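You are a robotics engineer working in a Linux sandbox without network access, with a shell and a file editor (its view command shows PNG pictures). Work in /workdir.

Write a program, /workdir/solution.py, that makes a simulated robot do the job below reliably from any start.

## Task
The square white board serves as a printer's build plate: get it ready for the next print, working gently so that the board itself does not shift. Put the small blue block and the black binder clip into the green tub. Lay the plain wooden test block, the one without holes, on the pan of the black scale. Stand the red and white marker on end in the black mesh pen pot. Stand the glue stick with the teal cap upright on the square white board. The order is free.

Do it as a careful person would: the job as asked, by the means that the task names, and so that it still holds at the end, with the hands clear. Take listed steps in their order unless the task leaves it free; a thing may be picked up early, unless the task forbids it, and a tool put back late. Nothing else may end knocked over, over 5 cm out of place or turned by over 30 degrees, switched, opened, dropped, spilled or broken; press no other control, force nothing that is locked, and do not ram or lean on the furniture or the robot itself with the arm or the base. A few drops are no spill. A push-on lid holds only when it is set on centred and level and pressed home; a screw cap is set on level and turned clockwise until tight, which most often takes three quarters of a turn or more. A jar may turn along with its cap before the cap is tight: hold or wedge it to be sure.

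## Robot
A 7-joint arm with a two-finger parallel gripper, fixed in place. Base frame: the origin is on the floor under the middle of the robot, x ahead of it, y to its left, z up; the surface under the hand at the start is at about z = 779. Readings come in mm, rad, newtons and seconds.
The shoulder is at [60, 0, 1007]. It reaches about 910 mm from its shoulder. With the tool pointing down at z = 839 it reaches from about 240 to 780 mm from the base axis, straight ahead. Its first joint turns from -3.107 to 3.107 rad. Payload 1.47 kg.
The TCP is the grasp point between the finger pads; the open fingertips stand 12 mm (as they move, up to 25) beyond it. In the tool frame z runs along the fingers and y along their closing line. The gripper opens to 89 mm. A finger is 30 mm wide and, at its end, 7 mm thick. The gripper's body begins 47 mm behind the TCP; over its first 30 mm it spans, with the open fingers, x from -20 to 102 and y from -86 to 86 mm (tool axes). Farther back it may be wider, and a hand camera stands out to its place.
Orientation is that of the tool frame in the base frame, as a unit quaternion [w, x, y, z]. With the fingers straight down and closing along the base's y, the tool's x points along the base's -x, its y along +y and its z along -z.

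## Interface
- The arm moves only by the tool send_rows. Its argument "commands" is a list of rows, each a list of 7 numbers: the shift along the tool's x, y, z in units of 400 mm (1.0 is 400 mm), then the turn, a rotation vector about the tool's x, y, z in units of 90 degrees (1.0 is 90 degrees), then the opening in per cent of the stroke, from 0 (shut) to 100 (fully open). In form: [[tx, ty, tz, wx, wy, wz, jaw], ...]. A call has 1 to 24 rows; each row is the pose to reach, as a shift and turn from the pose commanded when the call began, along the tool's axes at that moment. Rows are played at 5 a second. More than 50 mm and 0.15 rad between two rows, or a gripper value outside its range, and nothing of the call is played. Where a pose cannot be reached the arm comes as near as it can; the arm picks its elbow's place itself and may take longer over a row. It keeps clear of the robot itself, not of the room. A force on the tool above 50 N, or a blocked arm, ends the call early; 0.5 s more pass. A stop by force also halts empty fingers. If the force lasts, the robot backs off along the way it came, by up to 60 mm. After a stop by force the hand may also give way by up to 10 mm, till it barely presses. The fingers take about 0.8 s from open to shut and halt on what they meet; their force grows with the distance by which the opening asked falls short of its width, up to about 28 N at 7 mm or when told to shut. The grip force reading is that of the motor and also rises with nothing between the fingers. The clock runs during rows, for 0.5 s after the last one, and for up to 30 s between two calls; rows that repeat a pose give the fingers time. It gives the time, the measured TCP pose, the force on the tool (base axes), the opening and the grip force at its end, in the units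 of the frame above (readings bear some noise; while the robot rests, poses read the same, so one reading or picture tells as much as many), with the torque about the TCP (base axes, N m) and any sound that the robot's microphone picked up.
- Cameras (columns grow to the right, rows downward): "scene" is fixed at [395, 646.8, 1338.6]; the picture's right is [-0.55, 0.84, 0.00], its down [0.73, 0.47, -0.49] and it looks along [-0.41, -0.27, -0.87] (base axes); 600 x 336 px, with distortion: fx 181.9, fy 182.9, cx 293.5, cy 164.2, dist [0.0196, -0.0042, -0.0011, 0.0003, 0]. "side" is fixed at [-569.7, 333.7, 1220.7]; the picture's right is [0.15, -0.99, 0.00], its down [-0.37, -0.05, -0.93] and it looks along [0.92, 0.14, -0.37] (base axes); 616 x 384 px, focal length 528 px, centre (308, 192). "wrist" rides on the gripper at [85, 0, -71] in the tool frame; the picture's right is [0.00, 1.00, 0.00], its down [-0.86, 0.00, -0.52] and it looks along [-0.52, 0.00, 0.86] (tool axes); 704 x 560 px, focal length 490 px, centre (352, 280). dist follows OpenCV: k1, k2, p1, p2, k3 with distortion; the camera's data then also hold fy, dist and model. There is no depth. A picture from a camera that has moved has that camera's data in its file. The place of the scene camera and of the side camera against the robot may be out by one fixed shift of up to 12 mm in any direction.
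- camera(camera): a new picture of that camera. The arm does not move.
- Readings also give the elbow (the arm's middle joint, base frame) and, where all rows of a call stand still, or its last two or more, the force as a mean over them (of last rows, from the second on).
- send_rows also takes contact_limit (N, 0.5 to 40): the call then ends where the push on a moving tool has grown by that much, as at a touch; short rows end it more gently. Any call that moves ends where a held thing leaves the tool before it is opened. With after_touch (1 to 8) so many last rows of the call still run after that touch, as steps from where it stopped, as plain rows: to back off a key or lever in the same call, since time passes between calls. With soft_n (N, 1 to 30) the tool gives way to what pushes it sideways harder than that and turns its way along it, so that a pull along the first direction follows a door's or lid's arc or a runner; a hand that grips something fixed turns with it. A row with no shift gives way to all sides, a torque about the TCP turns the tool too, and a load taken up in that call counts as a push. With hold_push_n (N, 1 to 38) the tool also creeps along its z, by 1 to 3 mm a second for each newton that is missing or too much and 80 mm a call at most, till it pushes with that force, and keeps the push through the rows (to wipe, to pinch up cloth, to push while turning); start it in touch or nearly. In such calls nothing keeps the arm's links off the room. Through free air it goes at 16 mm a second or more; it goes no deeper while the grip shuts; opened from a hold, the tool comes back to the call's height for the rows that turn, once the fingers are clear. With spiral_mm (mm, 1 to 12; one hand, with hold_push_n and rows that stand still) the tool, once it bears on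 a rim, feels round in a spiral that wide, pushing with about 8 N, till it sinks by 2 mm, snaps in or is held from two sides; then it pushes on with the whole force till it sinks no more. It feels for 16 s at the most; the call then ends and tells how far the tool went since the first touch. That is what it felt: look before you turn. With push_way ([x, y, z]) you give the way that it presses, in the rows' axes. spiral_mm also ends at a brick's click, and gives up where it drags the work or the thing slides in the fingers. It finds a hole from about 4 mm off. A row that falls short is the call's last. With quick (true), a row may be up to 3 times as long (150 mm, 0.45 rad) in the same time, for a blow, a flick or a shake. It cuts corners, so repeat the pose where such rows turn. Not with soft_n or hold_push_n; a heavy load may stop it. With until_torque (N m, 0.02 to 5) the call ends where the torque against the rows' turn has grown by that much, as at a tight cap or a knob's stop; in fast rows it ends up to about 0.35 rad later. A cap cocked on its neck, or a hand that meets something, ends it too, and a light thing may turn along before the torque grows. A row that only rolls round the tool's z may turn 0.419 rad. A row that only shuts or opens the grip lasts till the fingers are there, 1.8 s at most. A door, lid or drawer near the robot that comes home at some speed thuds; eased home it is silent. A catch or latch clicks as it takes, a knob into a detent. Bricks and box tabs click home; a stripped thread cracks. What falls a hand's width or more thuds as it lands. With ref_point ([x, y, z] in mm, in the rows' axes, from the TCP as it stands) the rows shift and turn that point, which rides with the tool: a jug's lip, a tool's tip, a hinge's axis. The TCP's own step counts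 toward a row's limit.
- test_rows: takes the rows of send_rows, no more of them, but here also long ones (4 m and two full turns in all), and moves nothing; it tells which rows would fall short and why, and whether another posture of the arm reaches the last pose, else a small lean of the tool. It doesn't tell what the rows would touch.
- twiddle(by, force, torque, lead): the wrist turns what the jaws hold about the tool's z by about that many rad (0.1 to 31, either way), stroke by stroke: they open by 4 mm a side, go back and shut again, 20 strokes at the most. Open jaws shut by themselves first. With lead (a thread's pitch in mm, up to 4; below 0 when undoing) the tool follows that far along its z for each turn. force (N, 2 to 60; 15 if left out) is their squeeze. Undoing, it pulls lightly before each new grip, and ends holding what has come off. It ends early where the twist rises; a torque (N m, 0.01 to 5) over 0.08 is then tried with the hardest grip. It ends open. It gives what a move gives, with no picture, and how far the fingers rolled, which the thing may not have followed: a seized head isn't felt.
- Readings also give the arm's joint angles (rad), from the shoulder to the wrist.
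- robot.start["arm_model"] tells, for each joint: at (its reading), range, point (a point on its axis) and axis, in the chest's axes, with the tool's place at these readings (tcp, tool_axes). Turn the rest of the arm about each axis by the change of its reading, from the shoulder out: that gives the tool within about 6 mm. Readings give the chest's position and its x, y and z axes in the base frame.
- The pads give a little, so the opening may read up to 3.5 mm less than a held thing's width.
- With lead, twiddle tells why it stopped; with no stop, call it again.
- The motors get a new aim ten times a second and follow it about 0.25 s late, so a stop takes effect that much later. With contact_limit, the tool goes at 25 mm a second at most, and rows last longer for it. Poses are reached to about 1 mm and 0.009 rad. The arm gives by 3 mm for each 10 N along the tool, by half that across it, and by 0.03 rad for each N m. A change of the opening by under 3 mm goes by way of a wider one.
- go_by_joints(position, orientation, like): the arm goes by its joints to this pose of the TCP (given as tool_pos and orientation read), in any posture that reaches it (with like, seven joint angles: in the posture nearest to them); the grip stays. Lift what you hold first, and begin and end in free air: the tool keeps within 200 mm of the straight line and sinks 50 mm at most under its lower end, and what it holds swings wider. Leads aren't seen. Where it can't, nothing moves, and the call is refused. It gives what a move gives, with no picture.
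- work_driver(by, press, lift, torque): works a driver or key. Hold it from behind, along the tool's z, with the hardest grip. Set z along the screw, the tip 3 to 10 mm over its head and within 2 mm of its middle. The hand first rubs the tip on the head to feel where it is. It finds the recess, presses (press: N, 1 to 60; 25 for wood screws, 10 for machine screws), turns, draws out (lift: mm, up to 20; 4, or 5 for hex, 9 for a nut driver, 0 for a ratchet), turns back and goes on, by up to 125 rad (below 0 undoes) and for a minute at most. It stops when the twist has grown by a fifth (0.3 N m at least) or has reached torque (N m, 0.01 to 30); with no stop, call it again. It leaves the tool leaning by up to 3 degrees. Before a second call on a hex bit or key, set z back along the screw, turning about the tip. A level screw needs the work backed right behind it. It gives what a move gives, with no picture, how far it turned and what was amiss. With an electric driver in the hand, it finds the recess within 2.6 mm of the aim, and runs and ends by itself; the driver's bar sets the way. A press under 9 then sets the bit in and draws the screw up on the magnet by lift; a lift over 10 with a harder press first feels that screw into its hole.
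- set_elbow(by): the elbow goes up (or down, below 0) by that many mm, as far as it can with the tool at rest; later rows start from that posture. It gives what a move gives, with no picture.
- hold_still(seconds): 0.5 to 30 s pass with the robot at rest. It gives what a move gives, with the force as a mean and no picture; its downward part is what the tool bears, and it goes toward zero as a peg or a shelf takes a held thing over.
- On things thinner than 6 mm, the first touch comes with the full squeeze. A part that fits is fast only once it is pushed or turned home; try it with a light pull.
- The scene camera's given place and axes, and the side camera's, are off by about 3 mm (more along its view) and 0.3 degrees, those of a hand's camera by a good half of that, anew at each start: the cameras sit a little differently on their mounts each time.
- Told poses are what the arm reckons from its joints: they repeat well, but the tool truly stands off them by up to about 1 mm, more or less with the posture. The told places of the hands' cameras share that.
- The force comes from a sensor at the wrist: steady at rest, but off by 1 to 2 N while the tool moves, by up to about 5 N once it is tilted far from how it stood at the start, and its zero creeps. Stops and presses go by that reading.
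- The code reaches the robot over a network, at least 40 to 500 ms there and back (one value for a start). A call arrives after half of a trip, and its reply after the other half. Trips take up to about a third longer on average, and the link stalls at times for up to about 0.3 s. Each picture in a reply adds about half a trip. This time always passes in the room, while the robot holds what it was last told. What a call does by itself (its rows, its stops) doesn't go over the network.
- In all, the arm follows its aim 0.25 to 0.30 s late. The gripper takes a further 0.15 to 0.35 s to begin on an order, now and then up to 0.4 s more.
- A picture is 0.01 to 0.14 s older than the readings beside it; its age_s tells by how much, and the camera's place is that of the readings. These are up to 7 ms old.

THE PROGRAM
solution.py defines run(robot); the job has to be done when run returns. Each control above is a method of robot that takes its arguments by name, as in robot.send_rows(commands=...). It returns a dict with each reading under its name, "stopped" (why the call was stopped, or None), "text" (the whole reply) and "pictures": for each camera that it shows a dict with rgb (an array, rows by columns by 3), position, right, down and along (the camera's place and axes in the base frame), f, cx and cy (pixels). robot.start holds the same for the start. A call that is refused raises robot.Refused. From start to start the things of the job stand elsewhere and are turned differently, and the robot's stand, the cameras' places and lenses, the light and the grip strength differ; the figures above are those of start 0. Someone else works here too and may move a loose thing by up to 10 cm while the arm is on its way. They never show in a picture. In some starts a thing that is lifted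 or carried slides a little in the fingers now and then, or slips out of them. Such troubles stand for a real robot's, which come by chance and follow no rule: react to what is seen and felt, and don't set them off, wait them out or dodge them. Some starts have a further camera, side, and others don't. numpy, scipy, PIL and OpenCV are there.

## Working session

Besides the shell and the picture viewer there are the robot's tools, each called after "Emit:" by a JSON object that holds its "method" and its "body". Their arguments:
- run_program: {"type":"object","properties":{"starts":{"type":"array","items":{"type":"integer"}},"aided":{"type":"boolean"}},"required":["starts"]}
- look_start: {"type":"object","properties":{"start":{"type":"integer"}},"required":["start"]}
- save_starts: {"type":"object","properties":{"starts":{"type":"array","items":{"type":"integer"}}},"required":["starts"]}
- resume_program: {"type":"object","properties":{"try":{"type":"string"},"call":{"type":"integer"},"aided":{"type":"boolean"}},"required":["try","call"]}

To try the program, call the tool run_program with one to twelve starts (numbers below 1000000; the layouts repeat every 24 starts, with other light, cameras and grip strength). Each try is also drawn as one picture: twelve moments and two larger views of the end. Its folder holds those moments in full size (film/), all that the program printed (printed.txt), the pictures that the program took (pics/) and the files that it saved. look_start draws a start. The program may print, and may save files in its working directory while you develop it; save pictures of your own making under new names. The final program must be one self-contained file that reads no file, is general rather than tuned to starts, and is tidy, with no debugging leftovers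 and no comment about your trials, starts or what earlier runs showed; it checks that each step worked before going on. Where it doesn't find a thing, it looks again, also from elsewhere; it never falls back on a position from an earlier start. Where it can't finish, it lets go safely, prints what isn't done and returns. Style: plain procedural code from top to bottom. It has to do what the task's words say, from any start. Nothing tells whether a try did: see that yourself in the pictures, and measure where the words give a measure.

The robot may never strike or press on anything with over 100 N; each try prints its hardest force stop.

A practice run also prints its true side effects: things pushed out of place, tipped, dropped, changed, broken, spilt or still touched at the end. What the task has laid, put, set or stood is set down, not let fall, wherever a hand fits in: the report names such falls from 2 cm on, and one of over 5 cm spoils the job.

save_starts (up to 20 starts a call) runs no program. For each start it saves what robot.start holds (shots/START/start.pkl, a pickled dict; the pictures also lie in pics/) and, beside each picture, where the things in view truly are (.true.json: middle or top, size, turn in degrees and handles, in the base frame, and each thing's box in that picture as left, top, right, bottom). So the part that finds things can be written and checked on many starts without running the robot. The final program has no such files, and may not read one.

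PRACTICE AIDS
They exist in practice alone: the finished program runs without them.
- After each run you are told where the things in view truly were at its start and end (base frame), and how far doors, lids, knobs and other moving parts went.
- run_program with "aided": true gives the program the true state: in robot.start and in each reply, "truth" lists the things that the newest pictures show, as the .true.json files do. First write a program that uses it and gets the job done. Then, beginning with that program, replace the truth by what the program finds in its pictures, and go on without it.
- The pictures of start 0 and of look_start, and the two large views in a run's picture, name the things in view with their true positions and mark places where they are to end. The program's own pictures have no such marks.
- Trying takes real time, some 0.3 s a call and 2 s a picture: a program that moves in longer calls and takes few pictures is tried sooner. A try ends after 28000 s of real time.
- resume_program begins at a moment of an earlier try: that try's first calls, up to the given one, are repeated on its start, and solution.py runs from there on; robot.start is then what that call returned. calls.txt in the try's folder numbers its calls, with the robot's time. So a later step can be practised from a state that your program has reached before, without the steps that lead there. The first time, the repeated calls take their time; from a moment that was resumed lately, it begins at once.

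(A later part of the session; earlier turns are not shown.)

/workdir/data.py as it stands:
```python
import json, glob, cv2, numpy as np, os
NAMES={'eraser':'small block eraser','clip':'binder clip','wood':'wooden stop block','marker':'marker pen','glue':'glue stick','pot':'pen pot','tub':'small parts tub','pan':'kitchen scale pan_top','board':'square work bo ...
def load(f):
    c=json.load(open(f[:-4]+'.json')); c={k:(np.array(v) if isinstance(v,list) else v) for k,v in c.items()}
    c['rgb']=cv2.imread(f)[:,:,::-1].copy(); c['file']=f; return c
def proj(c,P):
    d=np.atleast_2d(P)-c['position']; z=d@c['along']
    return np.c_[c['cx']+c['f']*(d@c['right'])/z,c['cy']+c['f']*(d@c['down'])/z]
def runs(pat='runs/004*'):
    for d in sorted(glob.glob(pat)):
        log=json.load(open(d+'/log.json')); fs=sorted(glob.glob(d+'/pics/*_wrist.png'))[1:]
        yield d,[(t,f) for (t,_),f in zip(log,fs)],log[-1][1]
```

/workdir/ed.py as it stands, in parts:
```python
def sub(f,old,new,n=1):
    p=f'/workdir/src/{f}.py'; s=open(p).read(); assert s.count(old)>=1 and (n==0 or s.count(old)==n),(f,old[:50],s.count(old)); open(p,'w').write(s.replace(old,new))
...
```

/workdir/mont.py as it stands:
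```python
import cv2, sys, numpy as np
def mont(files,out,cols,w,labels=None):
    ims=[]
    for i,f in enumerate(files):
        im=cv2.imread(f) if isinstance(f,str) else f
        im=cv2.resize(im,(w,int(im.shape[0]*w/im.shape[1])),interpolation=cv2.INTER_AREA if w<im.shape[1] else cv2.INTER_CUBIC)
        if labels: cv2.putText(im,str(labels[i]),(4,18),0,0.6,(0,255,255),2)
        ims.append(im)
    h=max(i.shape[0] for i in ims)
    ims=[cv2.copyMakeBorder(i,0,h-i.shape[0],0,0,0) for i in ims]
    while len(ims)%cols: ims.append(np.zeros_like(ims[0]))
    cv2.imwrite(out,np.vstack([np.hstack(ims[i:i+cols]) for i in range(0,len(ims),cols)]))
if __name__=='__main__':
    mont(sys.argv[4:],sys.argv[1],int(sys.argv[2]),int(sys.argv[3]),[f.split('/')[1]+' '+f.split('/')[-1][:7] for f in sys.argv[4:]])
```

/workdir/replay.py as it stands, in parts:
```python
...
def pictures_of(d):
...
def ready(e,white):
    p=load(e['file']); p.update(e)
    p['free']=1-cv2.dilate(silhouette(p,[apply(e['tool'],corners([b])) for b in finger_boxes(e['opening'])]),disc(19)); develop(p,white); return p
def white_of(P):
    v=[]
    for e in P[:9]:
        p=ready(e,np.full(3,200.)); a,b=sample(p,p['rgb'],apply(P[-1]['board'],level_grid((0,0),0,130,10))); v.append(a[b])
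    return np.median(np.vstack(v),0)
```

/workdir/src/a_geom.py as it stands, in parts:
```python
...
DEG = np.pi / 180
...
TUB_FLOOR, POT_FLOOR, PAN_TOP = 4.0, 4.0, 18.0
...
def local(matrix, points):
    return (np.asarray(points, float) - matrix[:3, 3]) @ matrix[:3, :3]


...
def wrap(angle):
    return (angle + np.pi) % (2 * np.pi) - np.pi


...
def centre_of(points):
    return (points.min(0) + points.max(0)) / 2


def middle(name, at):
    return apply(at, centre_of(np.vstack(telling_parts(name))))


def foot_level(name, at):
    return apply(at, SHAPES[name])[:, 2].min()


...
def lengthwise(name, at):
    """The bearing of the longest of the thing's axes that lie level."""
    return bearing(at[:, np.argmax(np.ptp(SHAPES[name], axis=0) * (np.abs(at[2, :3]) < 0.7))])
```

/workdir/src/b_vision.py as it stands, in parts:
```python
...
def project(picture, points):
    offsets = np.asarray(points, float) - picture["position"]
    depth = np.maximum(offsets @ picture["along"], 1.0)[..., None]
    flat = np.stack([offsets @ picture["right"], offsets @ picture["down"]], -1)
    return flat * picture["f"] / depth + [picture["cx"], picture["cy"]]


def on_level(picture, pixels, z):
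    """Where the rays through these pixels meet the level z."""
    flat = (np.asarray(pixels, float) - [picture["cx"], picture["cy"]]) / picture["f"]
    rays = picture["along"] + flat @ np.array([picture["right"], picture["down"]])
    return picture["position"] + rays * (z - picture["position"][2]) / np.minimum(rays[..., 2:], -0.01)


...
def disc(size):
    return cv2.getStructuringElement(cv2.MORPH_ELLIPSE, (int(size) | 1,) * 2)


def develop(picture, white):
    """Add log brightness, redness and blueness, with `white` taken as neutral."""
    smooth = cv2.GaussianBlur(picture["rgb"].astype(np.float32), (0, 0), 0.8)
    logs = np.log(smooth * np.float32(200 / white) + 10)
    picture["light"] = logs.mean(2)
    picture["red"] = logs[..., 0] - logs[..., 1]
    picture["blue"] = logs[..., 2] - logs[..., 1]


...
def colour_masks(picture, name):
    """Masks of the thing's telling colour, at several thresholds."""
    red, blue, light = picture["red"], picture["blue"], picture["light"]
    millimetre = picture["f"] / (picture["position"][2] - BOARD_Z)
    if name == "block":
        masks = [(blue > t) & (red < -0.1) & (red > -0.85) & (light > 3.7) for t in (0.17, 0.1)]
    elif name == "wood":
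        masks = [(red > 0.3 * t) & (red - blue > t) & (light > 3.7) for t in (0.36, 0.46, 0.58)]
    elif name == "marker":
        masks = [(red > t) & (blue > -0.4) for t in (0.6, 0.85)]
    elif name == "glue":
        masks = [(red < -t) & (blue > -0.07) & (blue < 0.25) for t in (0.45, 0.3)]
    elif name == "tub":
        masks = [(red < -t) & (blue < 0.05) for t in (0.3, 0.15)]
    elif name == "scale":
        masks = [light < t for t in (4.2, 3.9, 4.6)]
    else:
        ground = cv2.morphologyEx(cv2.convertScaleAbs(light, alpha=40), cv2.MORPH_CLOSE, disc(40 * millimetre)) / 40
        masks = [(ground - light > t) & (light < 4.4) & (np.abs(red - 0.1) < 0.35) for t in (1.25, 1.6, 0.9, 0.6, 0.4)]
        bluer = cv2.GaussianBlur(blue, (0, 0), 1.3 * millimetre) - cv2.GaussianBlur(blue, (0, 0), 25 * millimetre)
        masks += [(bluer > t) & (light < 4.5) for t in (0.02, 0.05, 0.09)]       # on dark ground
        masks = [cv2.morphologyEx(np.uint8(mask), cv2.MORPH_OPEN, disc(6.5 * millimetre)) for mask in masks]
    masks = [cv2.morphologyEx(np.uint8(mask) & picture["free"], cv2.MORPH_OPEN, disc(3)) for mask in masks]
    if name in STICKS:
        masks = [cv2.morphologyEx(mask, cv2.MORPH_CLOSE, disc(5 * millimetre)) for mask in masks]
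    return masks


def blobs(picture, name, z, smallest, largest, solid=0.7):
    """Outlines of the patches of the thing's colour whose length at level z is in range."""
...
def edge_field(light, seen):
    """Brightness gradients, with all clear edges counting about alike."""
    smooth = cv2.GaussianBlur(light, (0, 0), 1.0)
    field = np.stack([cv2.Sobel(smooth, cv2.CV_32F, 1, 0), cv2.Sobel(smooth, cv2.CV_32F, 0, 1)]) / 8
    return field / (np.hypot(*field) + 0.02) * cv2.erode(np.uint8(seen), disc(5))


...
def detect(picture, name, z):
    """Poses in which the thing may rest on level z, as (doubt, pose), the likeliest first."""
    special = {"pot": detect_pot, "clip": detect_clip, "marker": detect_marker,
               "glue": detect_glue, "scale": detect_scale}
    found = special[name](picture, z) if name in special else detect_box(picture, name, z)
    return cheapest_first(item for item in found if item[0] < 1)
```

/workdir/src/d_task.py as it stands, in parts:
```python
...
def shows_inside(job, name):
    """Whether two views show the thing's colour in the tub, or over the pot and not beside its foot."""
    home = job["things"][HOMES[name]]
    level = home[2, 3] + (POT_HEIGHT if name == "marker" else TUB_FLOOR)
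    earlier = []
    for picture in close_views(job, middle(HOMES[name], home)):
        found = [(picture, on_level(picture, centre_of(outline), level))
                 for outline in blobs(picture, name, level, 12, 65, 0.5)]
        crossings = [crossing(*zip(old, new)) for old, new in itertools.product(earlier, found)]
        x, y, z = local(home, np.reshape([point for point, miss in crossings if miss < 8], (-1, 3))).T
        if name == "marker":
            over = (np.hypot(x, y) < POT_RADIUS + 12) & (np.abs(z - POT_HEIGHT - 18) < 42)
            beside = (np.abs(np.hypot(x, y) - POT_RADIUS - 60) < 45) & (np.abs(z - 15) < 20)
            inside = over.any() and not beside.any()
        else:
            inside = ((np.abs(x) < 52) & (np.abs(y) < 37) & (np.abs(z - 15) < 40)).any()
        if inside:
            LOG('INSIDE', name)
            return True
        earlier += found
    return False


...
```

```bash
cd /workdir && cat ed.py judge.py pic.py replay.py plantest.py lifts.py; ls runs; ls runs/015* | head -40
```

```text
def sub(f,old,new,n=1):
    p=f'/workdir/src/{f}.py'; s=open(p).read(); assert s.count(old)>=1 and (n==0 or s.count(old)==n),(f,old[:50],s.count(old)); open(p,'w').write(s.replace(old,new))
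def fn(f,name,new):
    import re
    p=f'/workdir/src/{f}.py'; s=open(p).read(); i=s.index(f'def {name}('); m=re.search(r'\n\n\n(?=\S)',s[i:]); j=i+m.start()+1 if m else len(s)
    open(p,'w').write(s[:i]+new.strip('\n')+'\n'+s[j:] if new else s[:i]+s[j+2:])
"""judge.py runs/NNN : digest of log + truth verdict (aided runs)"""
import sys,glob,json,re,numpy as np
for d in sorted(glob.glob(sys.argv[1]+'*')):
    C=json.load(open(d+'/calls.json')); T={}
    for c in C: T.update(c['truth'])
    bad=[]
    if T:
        P=lambda n:np.array(T[n].get('centre',T[n].get('top')))
        def loc(n,h): a=-np.radians(T[h]['yaw']); v=P(n)-P(h); return np.array([v[0]*np.cos(a)-v[1]*np.sin(a),v[0]*np.sin(a)+v[1]*np.cos(a),v[2]])
        for n,h,lim in (('clip','tub',(50,36,25)),('block','tub',(50,36,25)),('wood','scale',(35,35,10)),('marker','pot',(30,30,72)),('glue','board',(120,120,53))):
            if n not in T or h not in T or (np.abs(loc(n,h))>lim).any() or n in('glue','marker') and loc(n,h)[2]<48: bad.append(n)
    L=[l.strip() for l in open(d+'/log.txt')]
    ev=[l[:70] for l in L if not l.startswith('#') and re.search('BIGERR|GONE|BLOCKED|NO PLAN|SLIP|BAD|NOT |REFUSED',l)]
    ev+=[l[-95:] for l in L if l.startswith('#') and 'stopped' in l and 'as much as' not in l and 'left the tool' not in l]
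    out=[]
    for e in ev:
        if out and out[-1][0]==e: out[-1][1]+=1
        else: out.append([e,1])
    errs=[np.hypot(*eval(m)[:2]) for l in L if 'hint' not in l for m in re.findall(r'err (\[.*?\])',l)]
    print(d[5:],'FAIL '+str(bad) if bad else 'ok' if T else '?',[c['clock'] for c in C if 'clock' in c][-1],sum(c['call']=='camera' for c in C),'pics',[l for l in L if l.startswith('trim')],'err',np.round(np.median(errs or [0]),1),'\n    '+' | '.join(e+(f' x{n}' if n>1 else '') for e,n in out)[:int(sys.argv[2]) if len(sys.argv)>2 else 700] if out else '')
"""pic.py cols width run:k,k,k ... -> v/a.jpg (gamma brightened, optional :crop)"""
import sys,glob,cv2,numpy as np
from mont import mont
ims=[];lab=[]
for a in sys.argv[3:]:
    d,ks,*crop=a.split(':'); fs=sorted(glob.glob(f'runs/{d}/pics/*_wrist.png'),key=lambda f:int(f.split('/')[-1].split('_')[0]))
    for k in ks.split(','):
        im=cv2.imread(fs[int(k)])
        if crop: h=int(crop[0]); im=im[280-h*4//5:280+h*4//5,352-h:352+h]
        ims.append(np.uint8(255*(im/255)**.75)); lab.append(d[4:]+' '+k)
mont(ims,'v/a.jpg',int(sys.argv[1]),int(sys.argv[2]),lab)
"""helpers to replay a run's pictures offline"""
import json,glob,sys,time
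from data import load
src=''.join(open(f'src/{n}.py').read() for n in ('a_geom','b_vision','c_arm','d_task','z_harness'))
exec(src)
def pictures_of(d):
    C=json.load(open(d+'/calls.json')); fs=sorted(glob.glob(d+'/pics/*_wrist.png'),key=lambda f:int(f.split('/')[-1].split('_')[0]))[1:]; job={'things':{}}; k=0; out=[]
    for c in C:
        TRUTH(job,{'truth':list(c['truth'].values())})
        if 'tool_pos' in c:
            w,x,y,z=c['orientation']; tool=pose(c['tool_pos']); tool[:3,:3]=Rotation.from_quat([x,y,z,w]).as_matrix(); op=c['opening']
        if c['call']=='camera':
            out.append(dict(file=fs[k],tool=tool,opening=op,true=dict(job['things']),board=job.get('board'),n=c['n'],k=k+1)); k+=1
    return out
def ready(e,white):
    p=load(e['file']); p.update(e)
    p['free']=1-cv2.dilate(silhouette(p,[apply(e['tool'],corners([b])) for b in finger_boxes(e['opening'])]),disc(19)); develop(p,white); return p
def white_of(P):
    v=[]
    for e in P[:9]:
        p=ready(e,np.full(3,200.)); a,b=sample(p,p['rgb'],apply(P[-1]['board'],level_grid((0,0),0,130,10))); v.append(a[b])
    return np.median(np.vstack(v),0)
exec(open('solution.py').read())
import pickle,time,sys
from summ import truth
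VERB=True; marker_sits_true=lambda j:True
class Fake:
    Refused=KeyError
    def __init__(s,job): s.job=job; s.rows=0; s.bad=0; s.zmax=0; s.near=999
    def test_rows(s,commands): return {'text':''}
    def go_by_joints(s,**k): raise KeyError
    def send_rows(s,commands,**kw):
        j=s.job; q=j['joints']; prev=j['tool']
        for r in commands:
            T=pose(np.array(r[:3])*400); T[:3,:3]=Rotation.from_rotvec(np.array(r[3:6])*np.pi/2).as_matrix(); T=j['tool']@T
            assert np.linalg.norm(T[:3,3]-prev[:3,3])<49 and np.linalg.norm(turn_between(prev,T))<.145; prev=T
            n=solve_joints(j,T,q); s.bad+=n is None; (n is None and VERB and print("  bad",j["held"] and j["held"][0],T[:3,3].round(),q.round(2))); q=q if n is None else n
            s.near=min(s.near,clearance(SHARP,T,j['opening']))
            if j['held'] and not kw: s.rows+=1; s.zmax=max(s.zmax,foot_level(j['held'][0],T@j['held'][1]))
        x,y,z,w=Rotation.from_matrix(T[:3,:3]).as_quat()
        return {'tool_pos':T[:3,3],'orientation':[w,x,y,z],'joint angles':q,'opening':max(r[6]*.89,20),'stopped':'touch' if kw else None}
def setup(s):
    global SHARP
    st=pickle.load(open(f'shots/{s}/start.pkl','rb'))
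    job={"arm": {k: np.array(v) for k, v in st["arm_model"].items()},"chest": np.array(st["chest position"]), "things": {}, "held": None, "jaw": STROKE,'blocked':[]}
    note(job,st); TRUTH(job,{'truth':list(truth(s).values())})
    job['spots']=apply(job['board'],[(55,0,0),(-55,0,0),(0,50,0),(40,40,0),(-40,40,0)])
    SHARP=apply(job['board']@pose((-495,-181,-25),-7*DEG),np.vstack([loop(90,78,z) for z in range(0,161,20)]))
    return job
if __name__=='__main__':
  for s in range(24):
    job=setup(s); out=[]; t0=time.time(); near=999
    for name in HOMES:
        F=job['robot']=Fake(job); job['jaw']=89
        travel(job,view_pose(middle(name,job['things'][name]),300,0,25))
        p=plan_move(job,name,False)
        if p is None: out.append(name+' NONE'); continue
        _lines.clear(); job['jaw']=p['opening']; travel(job,raised(p['grasp'],HOVER)); job['held']=name,p['hold']; job['jaw']=0; set_down(job,name,p)
        d=lambda T:f"{np.degrees(np.arcsin(T[2,0])):.0f}/{np.degrees(twist(T)):.0f}"
        g=clearance(obstacles(job,name,"scale"),raised(p["release"],6),p["width"]+10,(name,p['hold']))
        out.append(f"{name[0]} {d(p['grasp'])}>{d(p['release'])} "+(f"g{g:.0f} " if g<12 else '')+f"n{F.rows}"+(f" w{forward(job,solve_joints(job,p[chr(114)+"elease"]))[1][4:6,2].round()}" if name=="marker" else "")+' BAD'*(F.bad>0)+f' z{F.zmax:.0f}'*int(F.zmax>(912 if name=='marker' else 856))+' HELD'*bool(job['held']))
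        job['things'][name]=p['release']@p['hold']; job['held']=None; near=min(near,F.near)
    print(s,'|'.join(out).replace('-0/','0/'),'sh',int(near),round(time.time()-t0))
import sys,glob,re,json
for d in sorted(sum((glob.glob(a+'*') for a in sys.argv[2:]),[])):
    k=sys.argv[1]; L=open(d+'/log.txt').read(); out=[]; tilt='0'
    for part in L.split('===== ')[1:]:
        if part.startswith(k) and k+' cost' in part:
            pre,post=part.split(k+' cost',1); t=re.findall(r'true %s \[.*, (-?\d+)\]'%k,pre); tilt=t[-1] if t else tilt
            m=re.search(r'send_rows 2 t([\d.]+) \[.*?\] o([\d.]+)',post)
            if m and float(m[2])<45:
                s=re.search(r't([\d.]+) \[[^\n]*?\] o0\.\d([^\n]*)',post)
                out.append(f"r{tilt} o{m[2]}"+('' if not s else f" {'inj' if 'INJ' in s[2] else 'SLIP'}@{float(s[1])-float(m[1]):.1f}"))
        t=re.findall(r'true %s \[.*, (-?\d+)\]'%k,part); tilt=t[-1] if t else tilt
    print(d[5:],' | '.join(out))
003_start0
004_start48
004_start49
004_start50
004_start51
004_start52
004_start53
004_start54
004_start55
004_start56
004_start57
004_start58
004_start59
005_start0
005_start1
005_start22
005_start8
006_start100
006_start108
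006_start109
006_start110
006_start111
006_start112
006_start113
006_start114
006_start115
006_start116
006_start117
006_start119
007_start0
007_start111
007_start113
007_start115
008_start109
008_start111
008_start112
008_start113
008_start117
008_start119
008_start4
008_start5
009_start112
009_start117
009_start123
009_start127
009_start130
009_start133
009_start137
009_start142
010_start0
010_start1
010_start13
010_start2
010_start22
010_start3
010_start6
010_start8
011_start13
012_start0
013_start142
014_start133
015_start13
015_start21
015_start22
015_start23
015_start6
015_start8
runs/015_start13:
calls.json
calls.txt
film
film.png
log.txt
pics
printed.txt
solution.py

runs/015_start21:
calls.json
calls.txt
film
film.png
log.txt
pics
printed.txt
solution.py

runs/015_start22:
calls.json
calls.txt
film
film.png
log.txt
pics
printed.txt
solution.py

runs/015_start23:
calls.json
calls.txt
film
film.png
log.txt
pics
printed.txt
solution.py
```

```bash
cd /workdir && cat > t_inside.py <<'EOF'
"""for each picture with the tub near its centre: does a clip/block blob lie inside? vs truth"""
from replay import *
import collections
tot=collections.Counter()
for d in sorted(sum((glob.glob(a+'*') for a in sys.argv[1:]),[])):
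    P=pictures_of(d); W=white_of(P); c=collections.Counter(); wrong=[]
    for e in P:
        if 'tub' not in e['true']: continue
        tub=e['true']['tub']; j=json.load(open(e['file'][:-4]+'.json'))
        p=load(e['file']); u=project(p,middle('tub',tub))
        if np.abs(u-[352,280]).max()>40 or p['position'][2]>1150: continue
        p=ready(e,W)
        for name in ('clip','block'):
            if name not in e['true']: continue
            t=(np.abs(local(tub,middle(name,e['true'][name]))[:2])<[52,37]).all()
            lv=tub[2,3]+TUB_FLOOR
            pts=[local(tub,on_level(p,centre_of(o),lv+6)) for o in blobs(p,name,lv,12,65,.5)]
            f=any((np.abs(q[:2])<[52,37]).all() for q in pts)
            c[name,bool(t),f]+=1
            if t!=f: wrong.append((name[0],'FP' if f else 'FN',e['k']))
    print(d[5:],wrong); tot+=c
print(tot)
EOF
python t_inside.py runs/015 runs/009
```

```text
009_start112 [('c', 'FP', 16), ('c', 'FP', 17), ('c', 'FP', 23)]
009_start117 [('c', 'FP', 16), ('c', 'FP', 17)]
009_start123 [('c', 'FP', 16), ('c', 'FP', 17), ('c', 'FP', 22), ('c', 'FP', 23), ('c', 'FP', 24), ('c', 'FP', 25), ('c', 'FP', 27), ('c', 'FP', 28), ('c', 'FP', 29), ('c', 'FP', 34), ('c', 'FP', 35)]
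009_start127 [('c', 'FP', 16)]
009_start130 [('c', 'FP', 16), ('c', 'FP', 23), ('c', 'FP', 25), ('c', 'FP', 28)]
009_start133 [('c', 'FP', 16), ('c', 'FP', 17)]
009_start137 [('c', 'FP', 16), ('c', 'FP', 17)]
009_start142 [('c', 'FP', 16), ('c', 'FP', 17)]
015_start13 [('c', 'FP', 16), ('c', 'FP', 17), ('c', 'FP', 22), ('c', 'FP', 23), ('c', 'FP', 24), ('c', 'FP', 25), ('c', 'FP', 26), ('c', 'FP', 27), ('c', 'FP', 32), ('c', 'FP', 33), ('c', 'FP', 34), ('c', 'FP', 35), ('c', 'FP', 86), ('c', 'FP', 87), ('c', 'FP', 88), ('c', 'FP', 89), ('c', 'FP', 92), ('c', 'FP', 93), ('c', 'FP', 94), ('c', 'FP', 95), ('c', 'FP', 107), ('c', 'FP', 108), ('c', 'FP', 113), ('c', 'FP', 114), ('c', 'FP', 115), ('c', 'FP', 116), ('c', 'FP', 117), ('c', 'FP', 118), ('c', 'FP', 119), ('c', 'FP', 120), ('c', 'FP', 121), ('c', 'FP', 123), ('c', 'FP', 124)]
015_start21 [('c', 'FP', 16), ('c', 'FP', 17), ('c', 'FP', 22), ('c', 'FP', 23), ('c', 'FP', 24), ('c', 'FP', 25), ('c', 'FP', 28), ('c', 'FP', 29)]
015_start22 [('c', 'FP', 16), ('c', 'FP', 17), ('c', 'FP', 21)]
015_start23 [('c', 'FP', 16), ('c', 'FP', 17), ('c', 'FP', 22), ('c', 'FP', 23), ('c', 'FP', 24), ('c', 'FP', 25), ('c', 'FP', 26), ('c', 'FP', 27), ('c', 'FP', 32), ('c', 'FP', 37), ('c', 'FP', 38), ('c', 'FP', 39), ('c', 'FP', 43), ('c', 'FP', 44), ('c', 'FP', 47), ('c', 'FP', 48), ('c', 'FP', 51), ('c', 'FP', 52), ('c', 'FP', 55), ('c', 'FP', 56), ('c', 'FP', 87), ('c', 'FP', 88), ('c', 'FP', 92), ('c', 'FP', 93), ('c', 'FP', 96), ('c', 'FP', 97), ('c', 'FP', 100), ('c', 'FP', 101), ('c', 'FP', 108), ('c', 'FP', 109), ('c', 'FP', 112), ('c', 'FP', 118), ('c', 'FP', 119), ('c', 'FP', 137), ('c', 'FP', 138), ('c', 'FP', 139), ('c', 'FP', 140), ('c', 'FP', 141), ('c', 'FP', 142), ('c', 'FP', 143), ('c', 'FP', 144), ('c', 'FP', 146), ('c',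 'FP', 157), ('c', 'FP', 158), ('c', 'FP', 166), ('c', 'FP', 168), ('c', 'FP', 169), ('c', 'FP', 170), ('c', 'FP', 175), ('c', 'FP', 176), ('c', 'FP', 179), ('c', 'FP', 180), ('c', 'FP', 183), ('c', 'FP', 184), ('c', 'FP', 192), ('c', 'FP', 197), ('c', 'FP', 201), ('c', 'FP', 202), ('c', 'FP', 205), ('c', 'FP', 206), ('c', 'FP', 209), ('c', 'FP', 210), ('c', 'FP', 213), ('c', 'FP', 214), ('c', 'FP', 217), ('c', 'FP', 218), ('c', 'FP', 219), ('c', 'FP', 220), ('c', 'FP', 221), ('c', 'FP', 222), ('c', 'FP', 223), ('c', 'FP', 224)]
015_start6 [('c', 'FP', 16), ('c', 'FP', 17), ('c', 'FP', 22), ('c', 'FP', 23), ('c', 'FP', 24), ('c', 'FP', 25), ('c', 'FP', 26), ('c', 'FP', 27), ('c', 'FP', 34), ('c', 'FP', 100), ('c', 'FP', 102), ('c', 'FP', 106), ('c', 'FP', 108), ('c', 'FP', 120)]
015_start8 [('c', 'FP', 16), ('c', 'FP', 17)]
Counter({('block', False, False): 243, ('clip', True, True): 232, ('block', True, True): 188, ('clip', False, True): 159, ('clip', False, False): 40})
```

```bash
cd /workdir && python - <<'EOF'
from ed import *
sub('b_vision','''        masks = [(ground - light > t) & (light < 4.4) & (np.abs(red - 0.1) < 0.35) for t in (1.25, 1.6, 0.9, 0.6, 0.4)]
''','''        black = (light < 4.4) & (np.abs(red - 0.1) < 0.35)
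        masks = [black & (ground - light > t) for t in (1.25, 1.6, 0.9, 0.6, 0.4)]
''')
sub('b_vision','''        masks += [(bluer > t) & (light < 4.5) for t in (0.02, 0.05, 0.09)]       # on dark ground
''','''        masks += [black & (bluer > t) for t in (0.02, 0.05, 0.09)]       # on dark ground
''')
EOF
python t_inside.py runs/015 runs/009 runs/008 runs/010| cut -c1-300
```

```text
008_start109 []
008_start111 []
008_start112 []
008_start113 []
008_start117 []
008_start119 []
008_start4 []
008_start5 []
009_start112 []
009_start117 []
009_start123 [('c', 'FP', 25), ('c', 'FP', 29)]
009_start127 []
009_start130 []
009_start133 [('c', 'FP', 17)]
009_start137 []
009_start142 []
010_start0 []
010_start1 []
010_start13 []
010_start2 []
010_start22 []
010_start3 [('b', 'FP', 34), ('b', 'FP', 36), ('b', 'FP', 38), ('b', 'FP', 44), ('b', 'FP', 46), ('c', 'FN', 49), ('b', 'FP', 50)]
010_start6 []
010_start8 []
015_start13 []
015_start21 []
015_start22 []
015_start23 []
015_start6 []
015_start8 []
Counter({('block', False, False): 600, ('clip', True, True): 600, ('clip', False, False): 534, ('block', True, True): 532, ('block', False, True): 6, ('clip', False, True): 3, ('clip', True, False): 1})
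```

```bash
cd /workdir && cat > t.py <<'EOF'
from replay import *
from mont import mont
ims=[];lab=[]
for d,ks,name in (('009_start123',(25,29),'clip'),('009_start133',(17,),'clip'),('010_start3',(34,36,49),'block')):
    P=pictures_of('runs/'+d); W=white_of(P)
    for k in ks:
        e=P[k-1]; p=ready(e,W); im=p['rgb'][...,::-1].copy(); im=np.uint8(255*(im/255)**.75)
        tub=e['true']['tub']; lv=tub[2,3]+4
        for o in blobs(p,name,lv,12,65,.5): cv2.polylines(im,[np.int32(o)],True,(0,0,255),1)
        ims.append(im[130:430,170:540]); lab.append(d+' '+str(k)); print(d,k,local(tub,middle(name,e['true'][name])).round())
mont(ims,'v/a.jpg',3,400,lab)
EOF
python t.py
```

```text
009_start123 25 [-280.   71.   34.]
009_start123 29 [-280.   71.   34.]
009_start133 17 [ 384. -210.   34.]
010_start3 34 [-211.   73.   30.]
010_start3 36 [-211.   73.   30.]
010_start3 49 [-124.   43.    4.]
```

View /workdir/v/a.jpg

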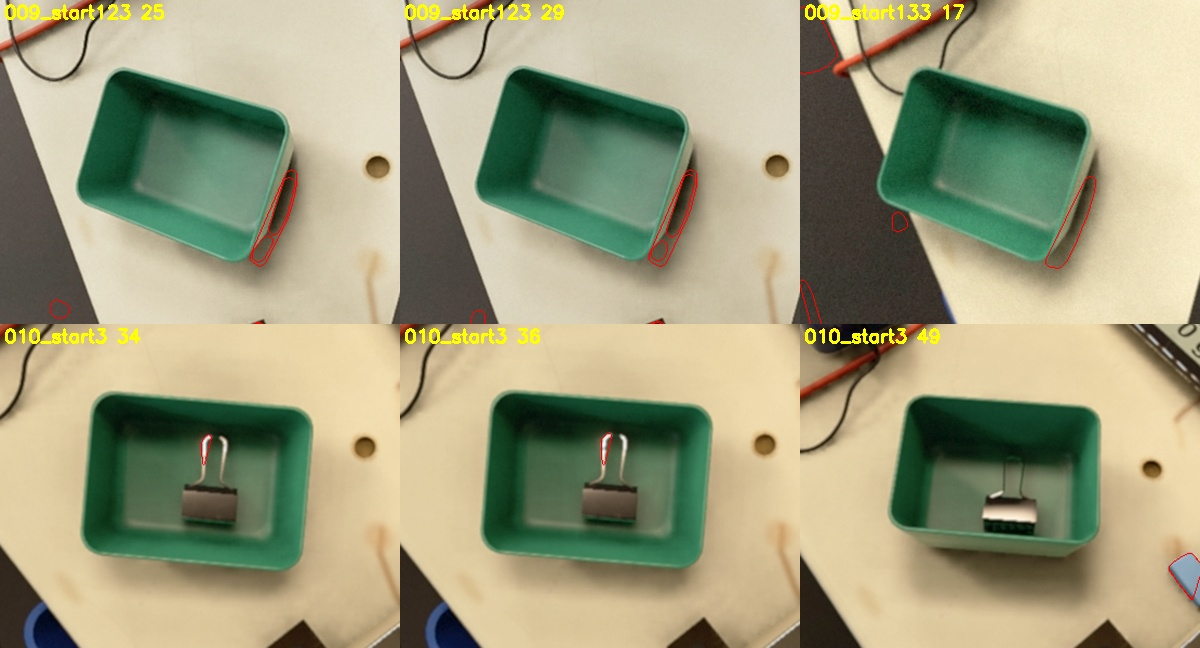

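```bash
cd /workdir && cat > t_det.py <<'EOF'
"""t_det.py name runs.. : single-view detection errors in close views aimed at the thing"""
from replay import *
name=sys.argv[1]; E=[]; miss=0
for d in sorted(sum((glob.glob(a+'*') for a in sys.argv[2:]),[])):
    P=pictures_of(d); W=white_of(P); out=[]
    trim=np.array([float(x) for x in [l for l in open(d+'/log.txt') if l.startswith('trim')][0].split('[')[1].split(']')[0].split()])
    for e in P[11:]:
        if name not in e['true'] or e['opening']<80: continue
        t=e['true'][name]; j=json.load(open(e['file'][:-4]+'.json'))
        p=load(e['file']); u=project(p,middle(name,t))
        if np.abs(u-[352,280]).max()>25 or p['position'][2]>1130: continue
        if 'tub' in e['true'] and (np.abs(local(e['true']['tub'],middle(name,t))[:2])<[52,37]).all(): continue
        p=ready(e,W); p['position']=p['position']+e['tool'][:3,:3]@trim
        f=[(x,a) for x,a in detect(p,name,foot_level(name,t)) if np.linalg.norm(middle(name,a)-middle(name,t))<25]
        if not f: out.append(f"miss{e['k']}z{foot_level(name,t):.0f}"); miss+=1; continue
        a=f[0][1]; err=np.linalg.norm((middle(name,a)-middle(name,t))[:2]); y=wrap(2*(lengthwise(name,a)-lengthwise(name,t)))/2/DEG
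        E.append((err,abs(y),f[0][0]))
        if err>4 or abs(y)>8: out.append(f"{e['k']}:{err:.0f}/{y:.0f}z{foot_level(name,t):.0f}")
    if out: print(d[5:],' '.join(out))
print(len(E),'miss',miss,np.percentile(E,[50,90,99],axis=0).round(2).T.tolist())
EOF
(python t_det.py clip runs/009 runs/01 > /tmp/c0.txt &  python t_det.py block runs/009 runs/01 > /tmp/b0.txt; wait); cat /tmp/c0.txt /tmp/b0.txt
python - <<'EOF'
from ed import *
sub('b_vision','''        bluer = cv2.GaussianBlur(blue, (0, 0), 1.3 * millimetre) - cv2.GaussianBlur(blue, (0, 0), 25 * millimetre)
        masks += [black & (bluer > t) for t in (0.02, 0.05, 0.09)]       # on dark ground
        masks = [cv2.morphologyEx(np.uint8(mask), cv2.MORPH_OPEN, disc(6.5 * millimetre)) for mask in masks]
    masks = [cv2.morphologyEx(np.uint8(mask) & picture["free"], cv2.MORPH_OPEN, disc(3)) for mask in masks]
''','''        # On dark ground the clip shows only by its bluish cast.
        dark_ground = black & (blur(black, 25 * millimetre) > 0.35)
        bluer = blur(blue, 1.3 * millimetre) - blur(blue, 25 * millimetre)
        masks += [dark_ground & (bluer > t) for t in (0.02, 0.05, 0.09)]
    speck = disc(max(3, {"clip": 6.5, "block": 5}.get(name, 0) * millimetre))
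    masks = [cv2.morphologyEx(np.uint8(mask) & picture["free"], cv2.MORPH_OPEN, speck) for mask in masks]
''')
sub('b_vision','''def develop(picture, white):''','''def blur(image, sigma):
    return cv2.GaussianBlur(np.float32(image), (0, 0), sigma)


def develop(picture, white):''')
sub('b_vision','''    smooth = cv2.GaussianBlur(picture["rgb"].astype(np.float32), (0, 0), 0.8)
    logs = np.log(smooth * np.float32(200 / white) + 10)''','''    logs = np.log(blur(picture["rgb"], 0.8) * np.float32(200 / white) + 10)''')
sub('b_vision','smooth = cv2.GaussianBlur(light, (0, 0), 1.0)','smooth = blur(light, 1.0)')
sub('d_task','(np.abs(x) < 52) & (np.abs(y) < 37)','(np.abs(x) < 50) & (np.abs(y) < 35)')
EOF
(python t_det.py clip runs/009 runs/01 > /tmp/c0.txt &  python t_det.py block runs/009 runs/01 > /tmp/b0.txt; wait); echo; cat /tmp/c0.txt /tmp/b0.txt
```

```text
009_start112 19:2/-41z785 20:5/10z785
009_start117 18:5/-2z785
009_start123 19:3/-8z785
009_start127 miss18z785
010_start1 139:4/8z760
010_start13 49:7/-9z780 miss51z780
010_start3 18:4/11z785 19:6/-8z785
010_start8 18:4/-7z785
010_start13 115:1/-8z760 117:6/15z760 118:1/76z760 124:1/-73z760 125:5/12z760 126:1/75z760 141:1/-10z760 142:1/-75z760 143:6/14z760 144:1/76z760 206:1/-8z760 208:6/20z760 209:1/76z760 214:1/-21z760 215:1/-74z760 216:5/12z760 217:1/75z760 235:1/-10z760 236:1/-80z760 237:5/14z760 238:1/76z760 264:1/-8z760 266:6/16z760 267:1/76z760 272:1/-10z760 273:1/-73z760 274:5/12z760 275:1/75z760 293:1/-10z760 295:5/14z760 296:1/75z760 348:0/22z760 350:6/19z760 351:1/76z760 357:1/-73z760 358:5/12z760 359:1/75z760 374:1/-10z760 375:1/-76z760 376:6/14z760 377:1/76z760 431:6/19z760 432:1/76z760 437:1/10z760 438:1/-73z760 439:5/12z760 440:1/75z760 455:0/11z760 456:1/-77z760 457:5/14z760 458:1/76z760 484:1/-8z760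 486:6/20z760 487:1/76z760 493:1/-73z760 494:5/11z760 495:1/75z760 513:1/-10z760 514:1/-77z760 515:5/14z760 516:1/76z760

009_start112 19:2/-41z785 20:5/10z785
009_start117 18:5/-2z785
009_start123 19:3/-8z785
009_start127 miss18z785
010_start1 139:4/8z760
010_start13 miss49z780 miss51z780
010_start3 18:4/11z785 19:6/-8z785
010_start8 18:4/-7z785
010_start13 117:6/19z760 118:1/76z760 123:1/-10z760 124:1/-75z760 125:5/12z760 126:1/75z760 141:1/-10z760 142:1/-79z760 143:6/14z760 144:1/76z760 206:1/12z760 208:6/20z760 209:1/76z760 215:1/-81z760 216:5/12z760 217:1/75z760 235:1/-10z760 236:1/-83z760 237:5/18z760 238:1/76z760 264:1/-8z760 266:6/21z760 267:1/76z760 272:1/-10z760 273:1/-75z760 274:5/12z760 275:1/75z760 293:1/-10z760 295:5/18z760 296:1/76z760 348:1/-8z760 350:6/20z760 351:1/76z760 356:1/-10z760 357:1/-73z760 358:5/13z760 359:1/75z760 374:1/-9z760 375:1/-84z760 376:6/14z760 377:1/76z760 431:6/20z760 432:1/77z760 437:1/-10z760 438:1/-75z760 439:5/12z760 440:1/75z760 455:1/-10z760 456:1/-79z760 457:6/14z760 458:1/76z760 484:1/-8z760 486:6/20z760 487:1/76z760 493:1/-81z760 494:5/12z760 495:1/75z760 513:1/-10z760 514:1/-83z760 515:5/14z760 516:1/76z760
010_start2 31:1/-15z785Traceback (most recent call last):
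  File "/workdir/t_det.py", line 5, in <module>
    P=pictures_of(d); W=white_of(P); out=[]
  File "/workdir/replay.py", line 7, in pictures_of
    C=json.load(open(d+'/calls.json')); fs=sorted(glob.glob(d+'/pics/*_wrist.png'),key=lambda f:int(f.split('/')[-1].split('_')[0]))[1:]; job={'things':{}}; k=0; out=[]
                ~~~~^^^^^^^^^^^^^^^^^
FileNotFoundError: [Errno 2] No such file or directory: 'runs/011_start13/calls.json'
Traceback (most recent call last):
  File "/workdir/t_det.py", line 5, in <module>
    P=pictures_of(d); W=white_of(P); out=[]
  File "/workdir/replay.py", line 7, in pictures_of
    C=json.load(open(d+'/calls.json')); fs=sorted(glob.glob(d+'/pics/*_wrist.png'),key=lambda f:int(f.split('/')[-1].split('_')[0]))[1:]; job={'things':{}}; k=0; out=[]
                ~~~~^^^^^^^^^^^^^^^^^
FileNotFoundError: [Errno 2] No such file or directory: 'runs/011_start13/calls.json'
Traceback (most recent call last):
  File "/workdir/t_det.py", line 5, in <module>
    P=pictures_of(d); W=white_of(P); out=[]
  File "/workdir/replay.py", line 7, in pictures_of
    C=json.load(open(d+'/calls.json')); fs=sorted(glob.glob(d+'/pics/*_wrist.png'),key=lambda f:int(f.split('/')[-1].split('_')[0]))[1:]; job={'things':{}}; k=0; out=[]
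                ~~~~^^^^^^^^^^^^^^^^^
FileNotFoundError: [Errno 2] No such file or directory: 'runs/011_start13/calls.json'
Traceback (most recent call last):
  File "/workdir/t_det.py", line 5, in <module>
    P=pictures_of(d); W=white_of(P); out=[]
  File "/workdir/replay.py", line 7, in pictures_of
    C=json.load(open(d+'/calls.json')); fs=sorted(glob.glob(d+'/pics/*_wrist.png'),key=lambda f:int(f.split('/')[-1].split('_')[0]))[1:]; job={'things':{}}; k=0; out=[]
                ~~~~^^^^^^^^^^^^^^^^^
FileNotFoundError: [Errno 2] No such file or directory: 'runs/011_start13/calls.json'
```

```bash
cd /workdir && mkdir -p old && mv runs/011_start13 old/ ; R="runs/006 runs/008 runs/009 runs/010_start0 runs/010_start2 runs/010_start3 runs/010_start6 runs/010_start8 runs/012 runs/013 runs/014 runs/015"; (python t_det.py clip $R > /tmp/c0.txt &  python t_det.py block $R > /tmp/b0.txt; wait); cut -c1-400 /tmp/c0.txt /tmp/b0.txt
```

```text
Traceback (most recent call last):
Traceback (most recent call last):
  File "/workdir/t_det.py", line 6, in <module>
    trim=np.array([float(x) for x in [l for l in open(d+'/log.txt') if l.startswith('trim')][0].split('[')[1].split(']')[0].split()])
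                                     ~~~~~~~~~~~~~~~~~~~~~~~~~~~~~~~~~~~~~~~~~~~~~~~~~~~~~~~^^^
IndexError: list index out of range
  File "/workdir/t_det.py", line 6, in <module>
    trim=np.array([float(x) for x in [l for l in open(d+'/log.txt') if l.startswith('trim')][0].split('[')[1].split(']')[0].split()])
                                     ~~~~~~~~~~~~~~~~~~~~~~~~~~~~~~~~~~~~~~~~~~~~~~~~~~~~~~~^^^
IndexError: list index out of range
```

```bash
cd /workdir && R="runs/008 runs/009 runs/010_start0 runs/010_start2 runs/010_start3 runs/010_start6 runs/010_start8 runs/015"; (python t_det.py clip $R > /tmp/c0.txt &  python t_det.py block $R > /tmp/b0.txt; wait); cut -c1-400 /tmp/c0.txt /tmp/b0.txt
```

```text
008_start109 18:5/-4z785
008_start112 19:2/-41z785 20:4/4z785 26:2/-40z785
008_start117 18:5/-1z785 19:3/-10z785
008_start119 19:6/5z785
008_start4 18:4/2z785
009_start112 19:2/-41z785 20:5/10z785
009_start117 18:5/-2z785
009_start123 19:3/-8z785
009_start127 miss18z785
010_start3 18:4/11z785 19:6/-8z785
010_start8 18:4/-7z785
63 miss 1 [[2.81, 4.2, 6.33], [1.87, 7.93, 41.15], [0.4, 0.63, 0.85]]
010_start2 31:1/-15z785
015_start23 107:4/4z760 172:4/0z760 178:4/3z760 182:4/4z760 186:5/2z760
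179 miss 0 [[1.05, 2.22, 4.3], [0.74, 3.69, 5.94], [0.27, 0.48, 0.51]]
```

```bash
cd /workdir && python lifts.py marker runs/004 runs/005 runs/006 runs/007 runs/008 runs/009 runs/010 runs/015 | awk 'NF>1' | cut -c1-150 | paste - - 
```

```text
Traceback (most recent call last):
  File "/workdir/lifts.py", line 3, in <module>
    k=sys.argv[1]; L=open(d+'/log.txt').read(); out=[]; tilt='0'
                     ~~~~^^^^^^^^^^^^^^
FileNotFoundError: [Errno 2] No such file or directory: 'runs/004_start48/log.txt'
```

```bash
cd /workdir && python lifts.py marker runs/005 runs/006 runs/007 runs/008 runs/009 runs/010 runs/015 | awk 'NF>1' | cut -c1-150 | paste - - 
```

```text
005_start0 r0 o38.4	005_start22 r0 o38.4
005_start8 r0 o38.9	006_start100 r0 o38.9
006_start108 r0 o38.4	006_start109 r0 o38.6 | r18 o39.4
006_start110 r0 o38.9	006_start111 r0 o38.7 SLIP@19.7
006_start112 r0 o38.9 SLIP@8.6 | r36 o38.9	006_start113 r0 o38.7
006_start114 r0 o38.9	006_start115 r0 o38.7 SLIP@22.7
006_start116 r0 o39.3	006_start117 r0 o39.2 SLIP@9.7
006_start119 r0 o39.4	007_start0 r0 o20.1
007_start111 r0 o20.0	007_start113 r0 o20.0
007_start115 r0 o16.9	008_start109 r0 o20.3
008_start111 r0 o20.0 SLIP@1.6 | r36 o17.7 SLIP@1.5 | r36 o17.9	008_start112 r0 o20.0
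008_start113 r0 o20.0 SLIP@4.3 | r54 o17.9	008_start117 r0 o20.0 SLIP@6.8 | r36 o19.6 SLIP@8.4
008_start119 r0 o20.3	008_start4 r0 o20.5
008_start5 r0 o20.0	009_start112 r0 o16.5
009_start117 r0 o16.7	009_start123 r0 o16.8
009_start127 r0 o20.0	009_start130 r0 o20.1
009_start133 r0 o16.8	009_start137 r0 o20.3
009_start142 r0 o20.0	010_start0 r0 o20.1 inj@6.9 | r0 o20.1 SLIP@33.5 | r90 o17.5 inj@7.9 | r54 o17.9
010_start1 r0 o19.9 inj@6.6 | r18 o19.1	010_start13 r0 o16.8 inj@8.6 | r145 o16.8
010_start2 r0 o20.0 inj@5.7 | r0 o20.0 inj@8.7 | r54 o16.8	010_start22 r0 o20.0 inj@13.1
010_start3 r0 o16.9 inj@10.2 | r36 o19.5 SLIP@1.6 | r108 o17.7 inj@13.8 | r54 o38.7 | r54 o16.9	010_start6 r0 o20.1 inj@12.0 | r162 o39.1 | r162 o16.7 inj@9.4 | r178 o20.1 inj@14.0
010_start8 r0 o19.9	015_start13 r0 o16.8
015_start21 r0 o16.9 inj@7.2 | r18 o19.1	015_start22 r0 o20.0 inj@6.7 | r36 o17.6 SLIP@1.5 | r36 o17.6 inj@6.0 | r18 o20.0 | r18 o20.0 inj@8.5 | r54 o17.6 SLIP@2.7 | r1 o20.0 inj@9.0 | r72 o1
015_start23 r0 o19.9	015_start6 r0 o20.1 inj@9.6 | r0 o16.7 inj@7.4 | r18 o16.7
015_start8 r0 o19.9 inj@10.6 | r144 o16.8	
```

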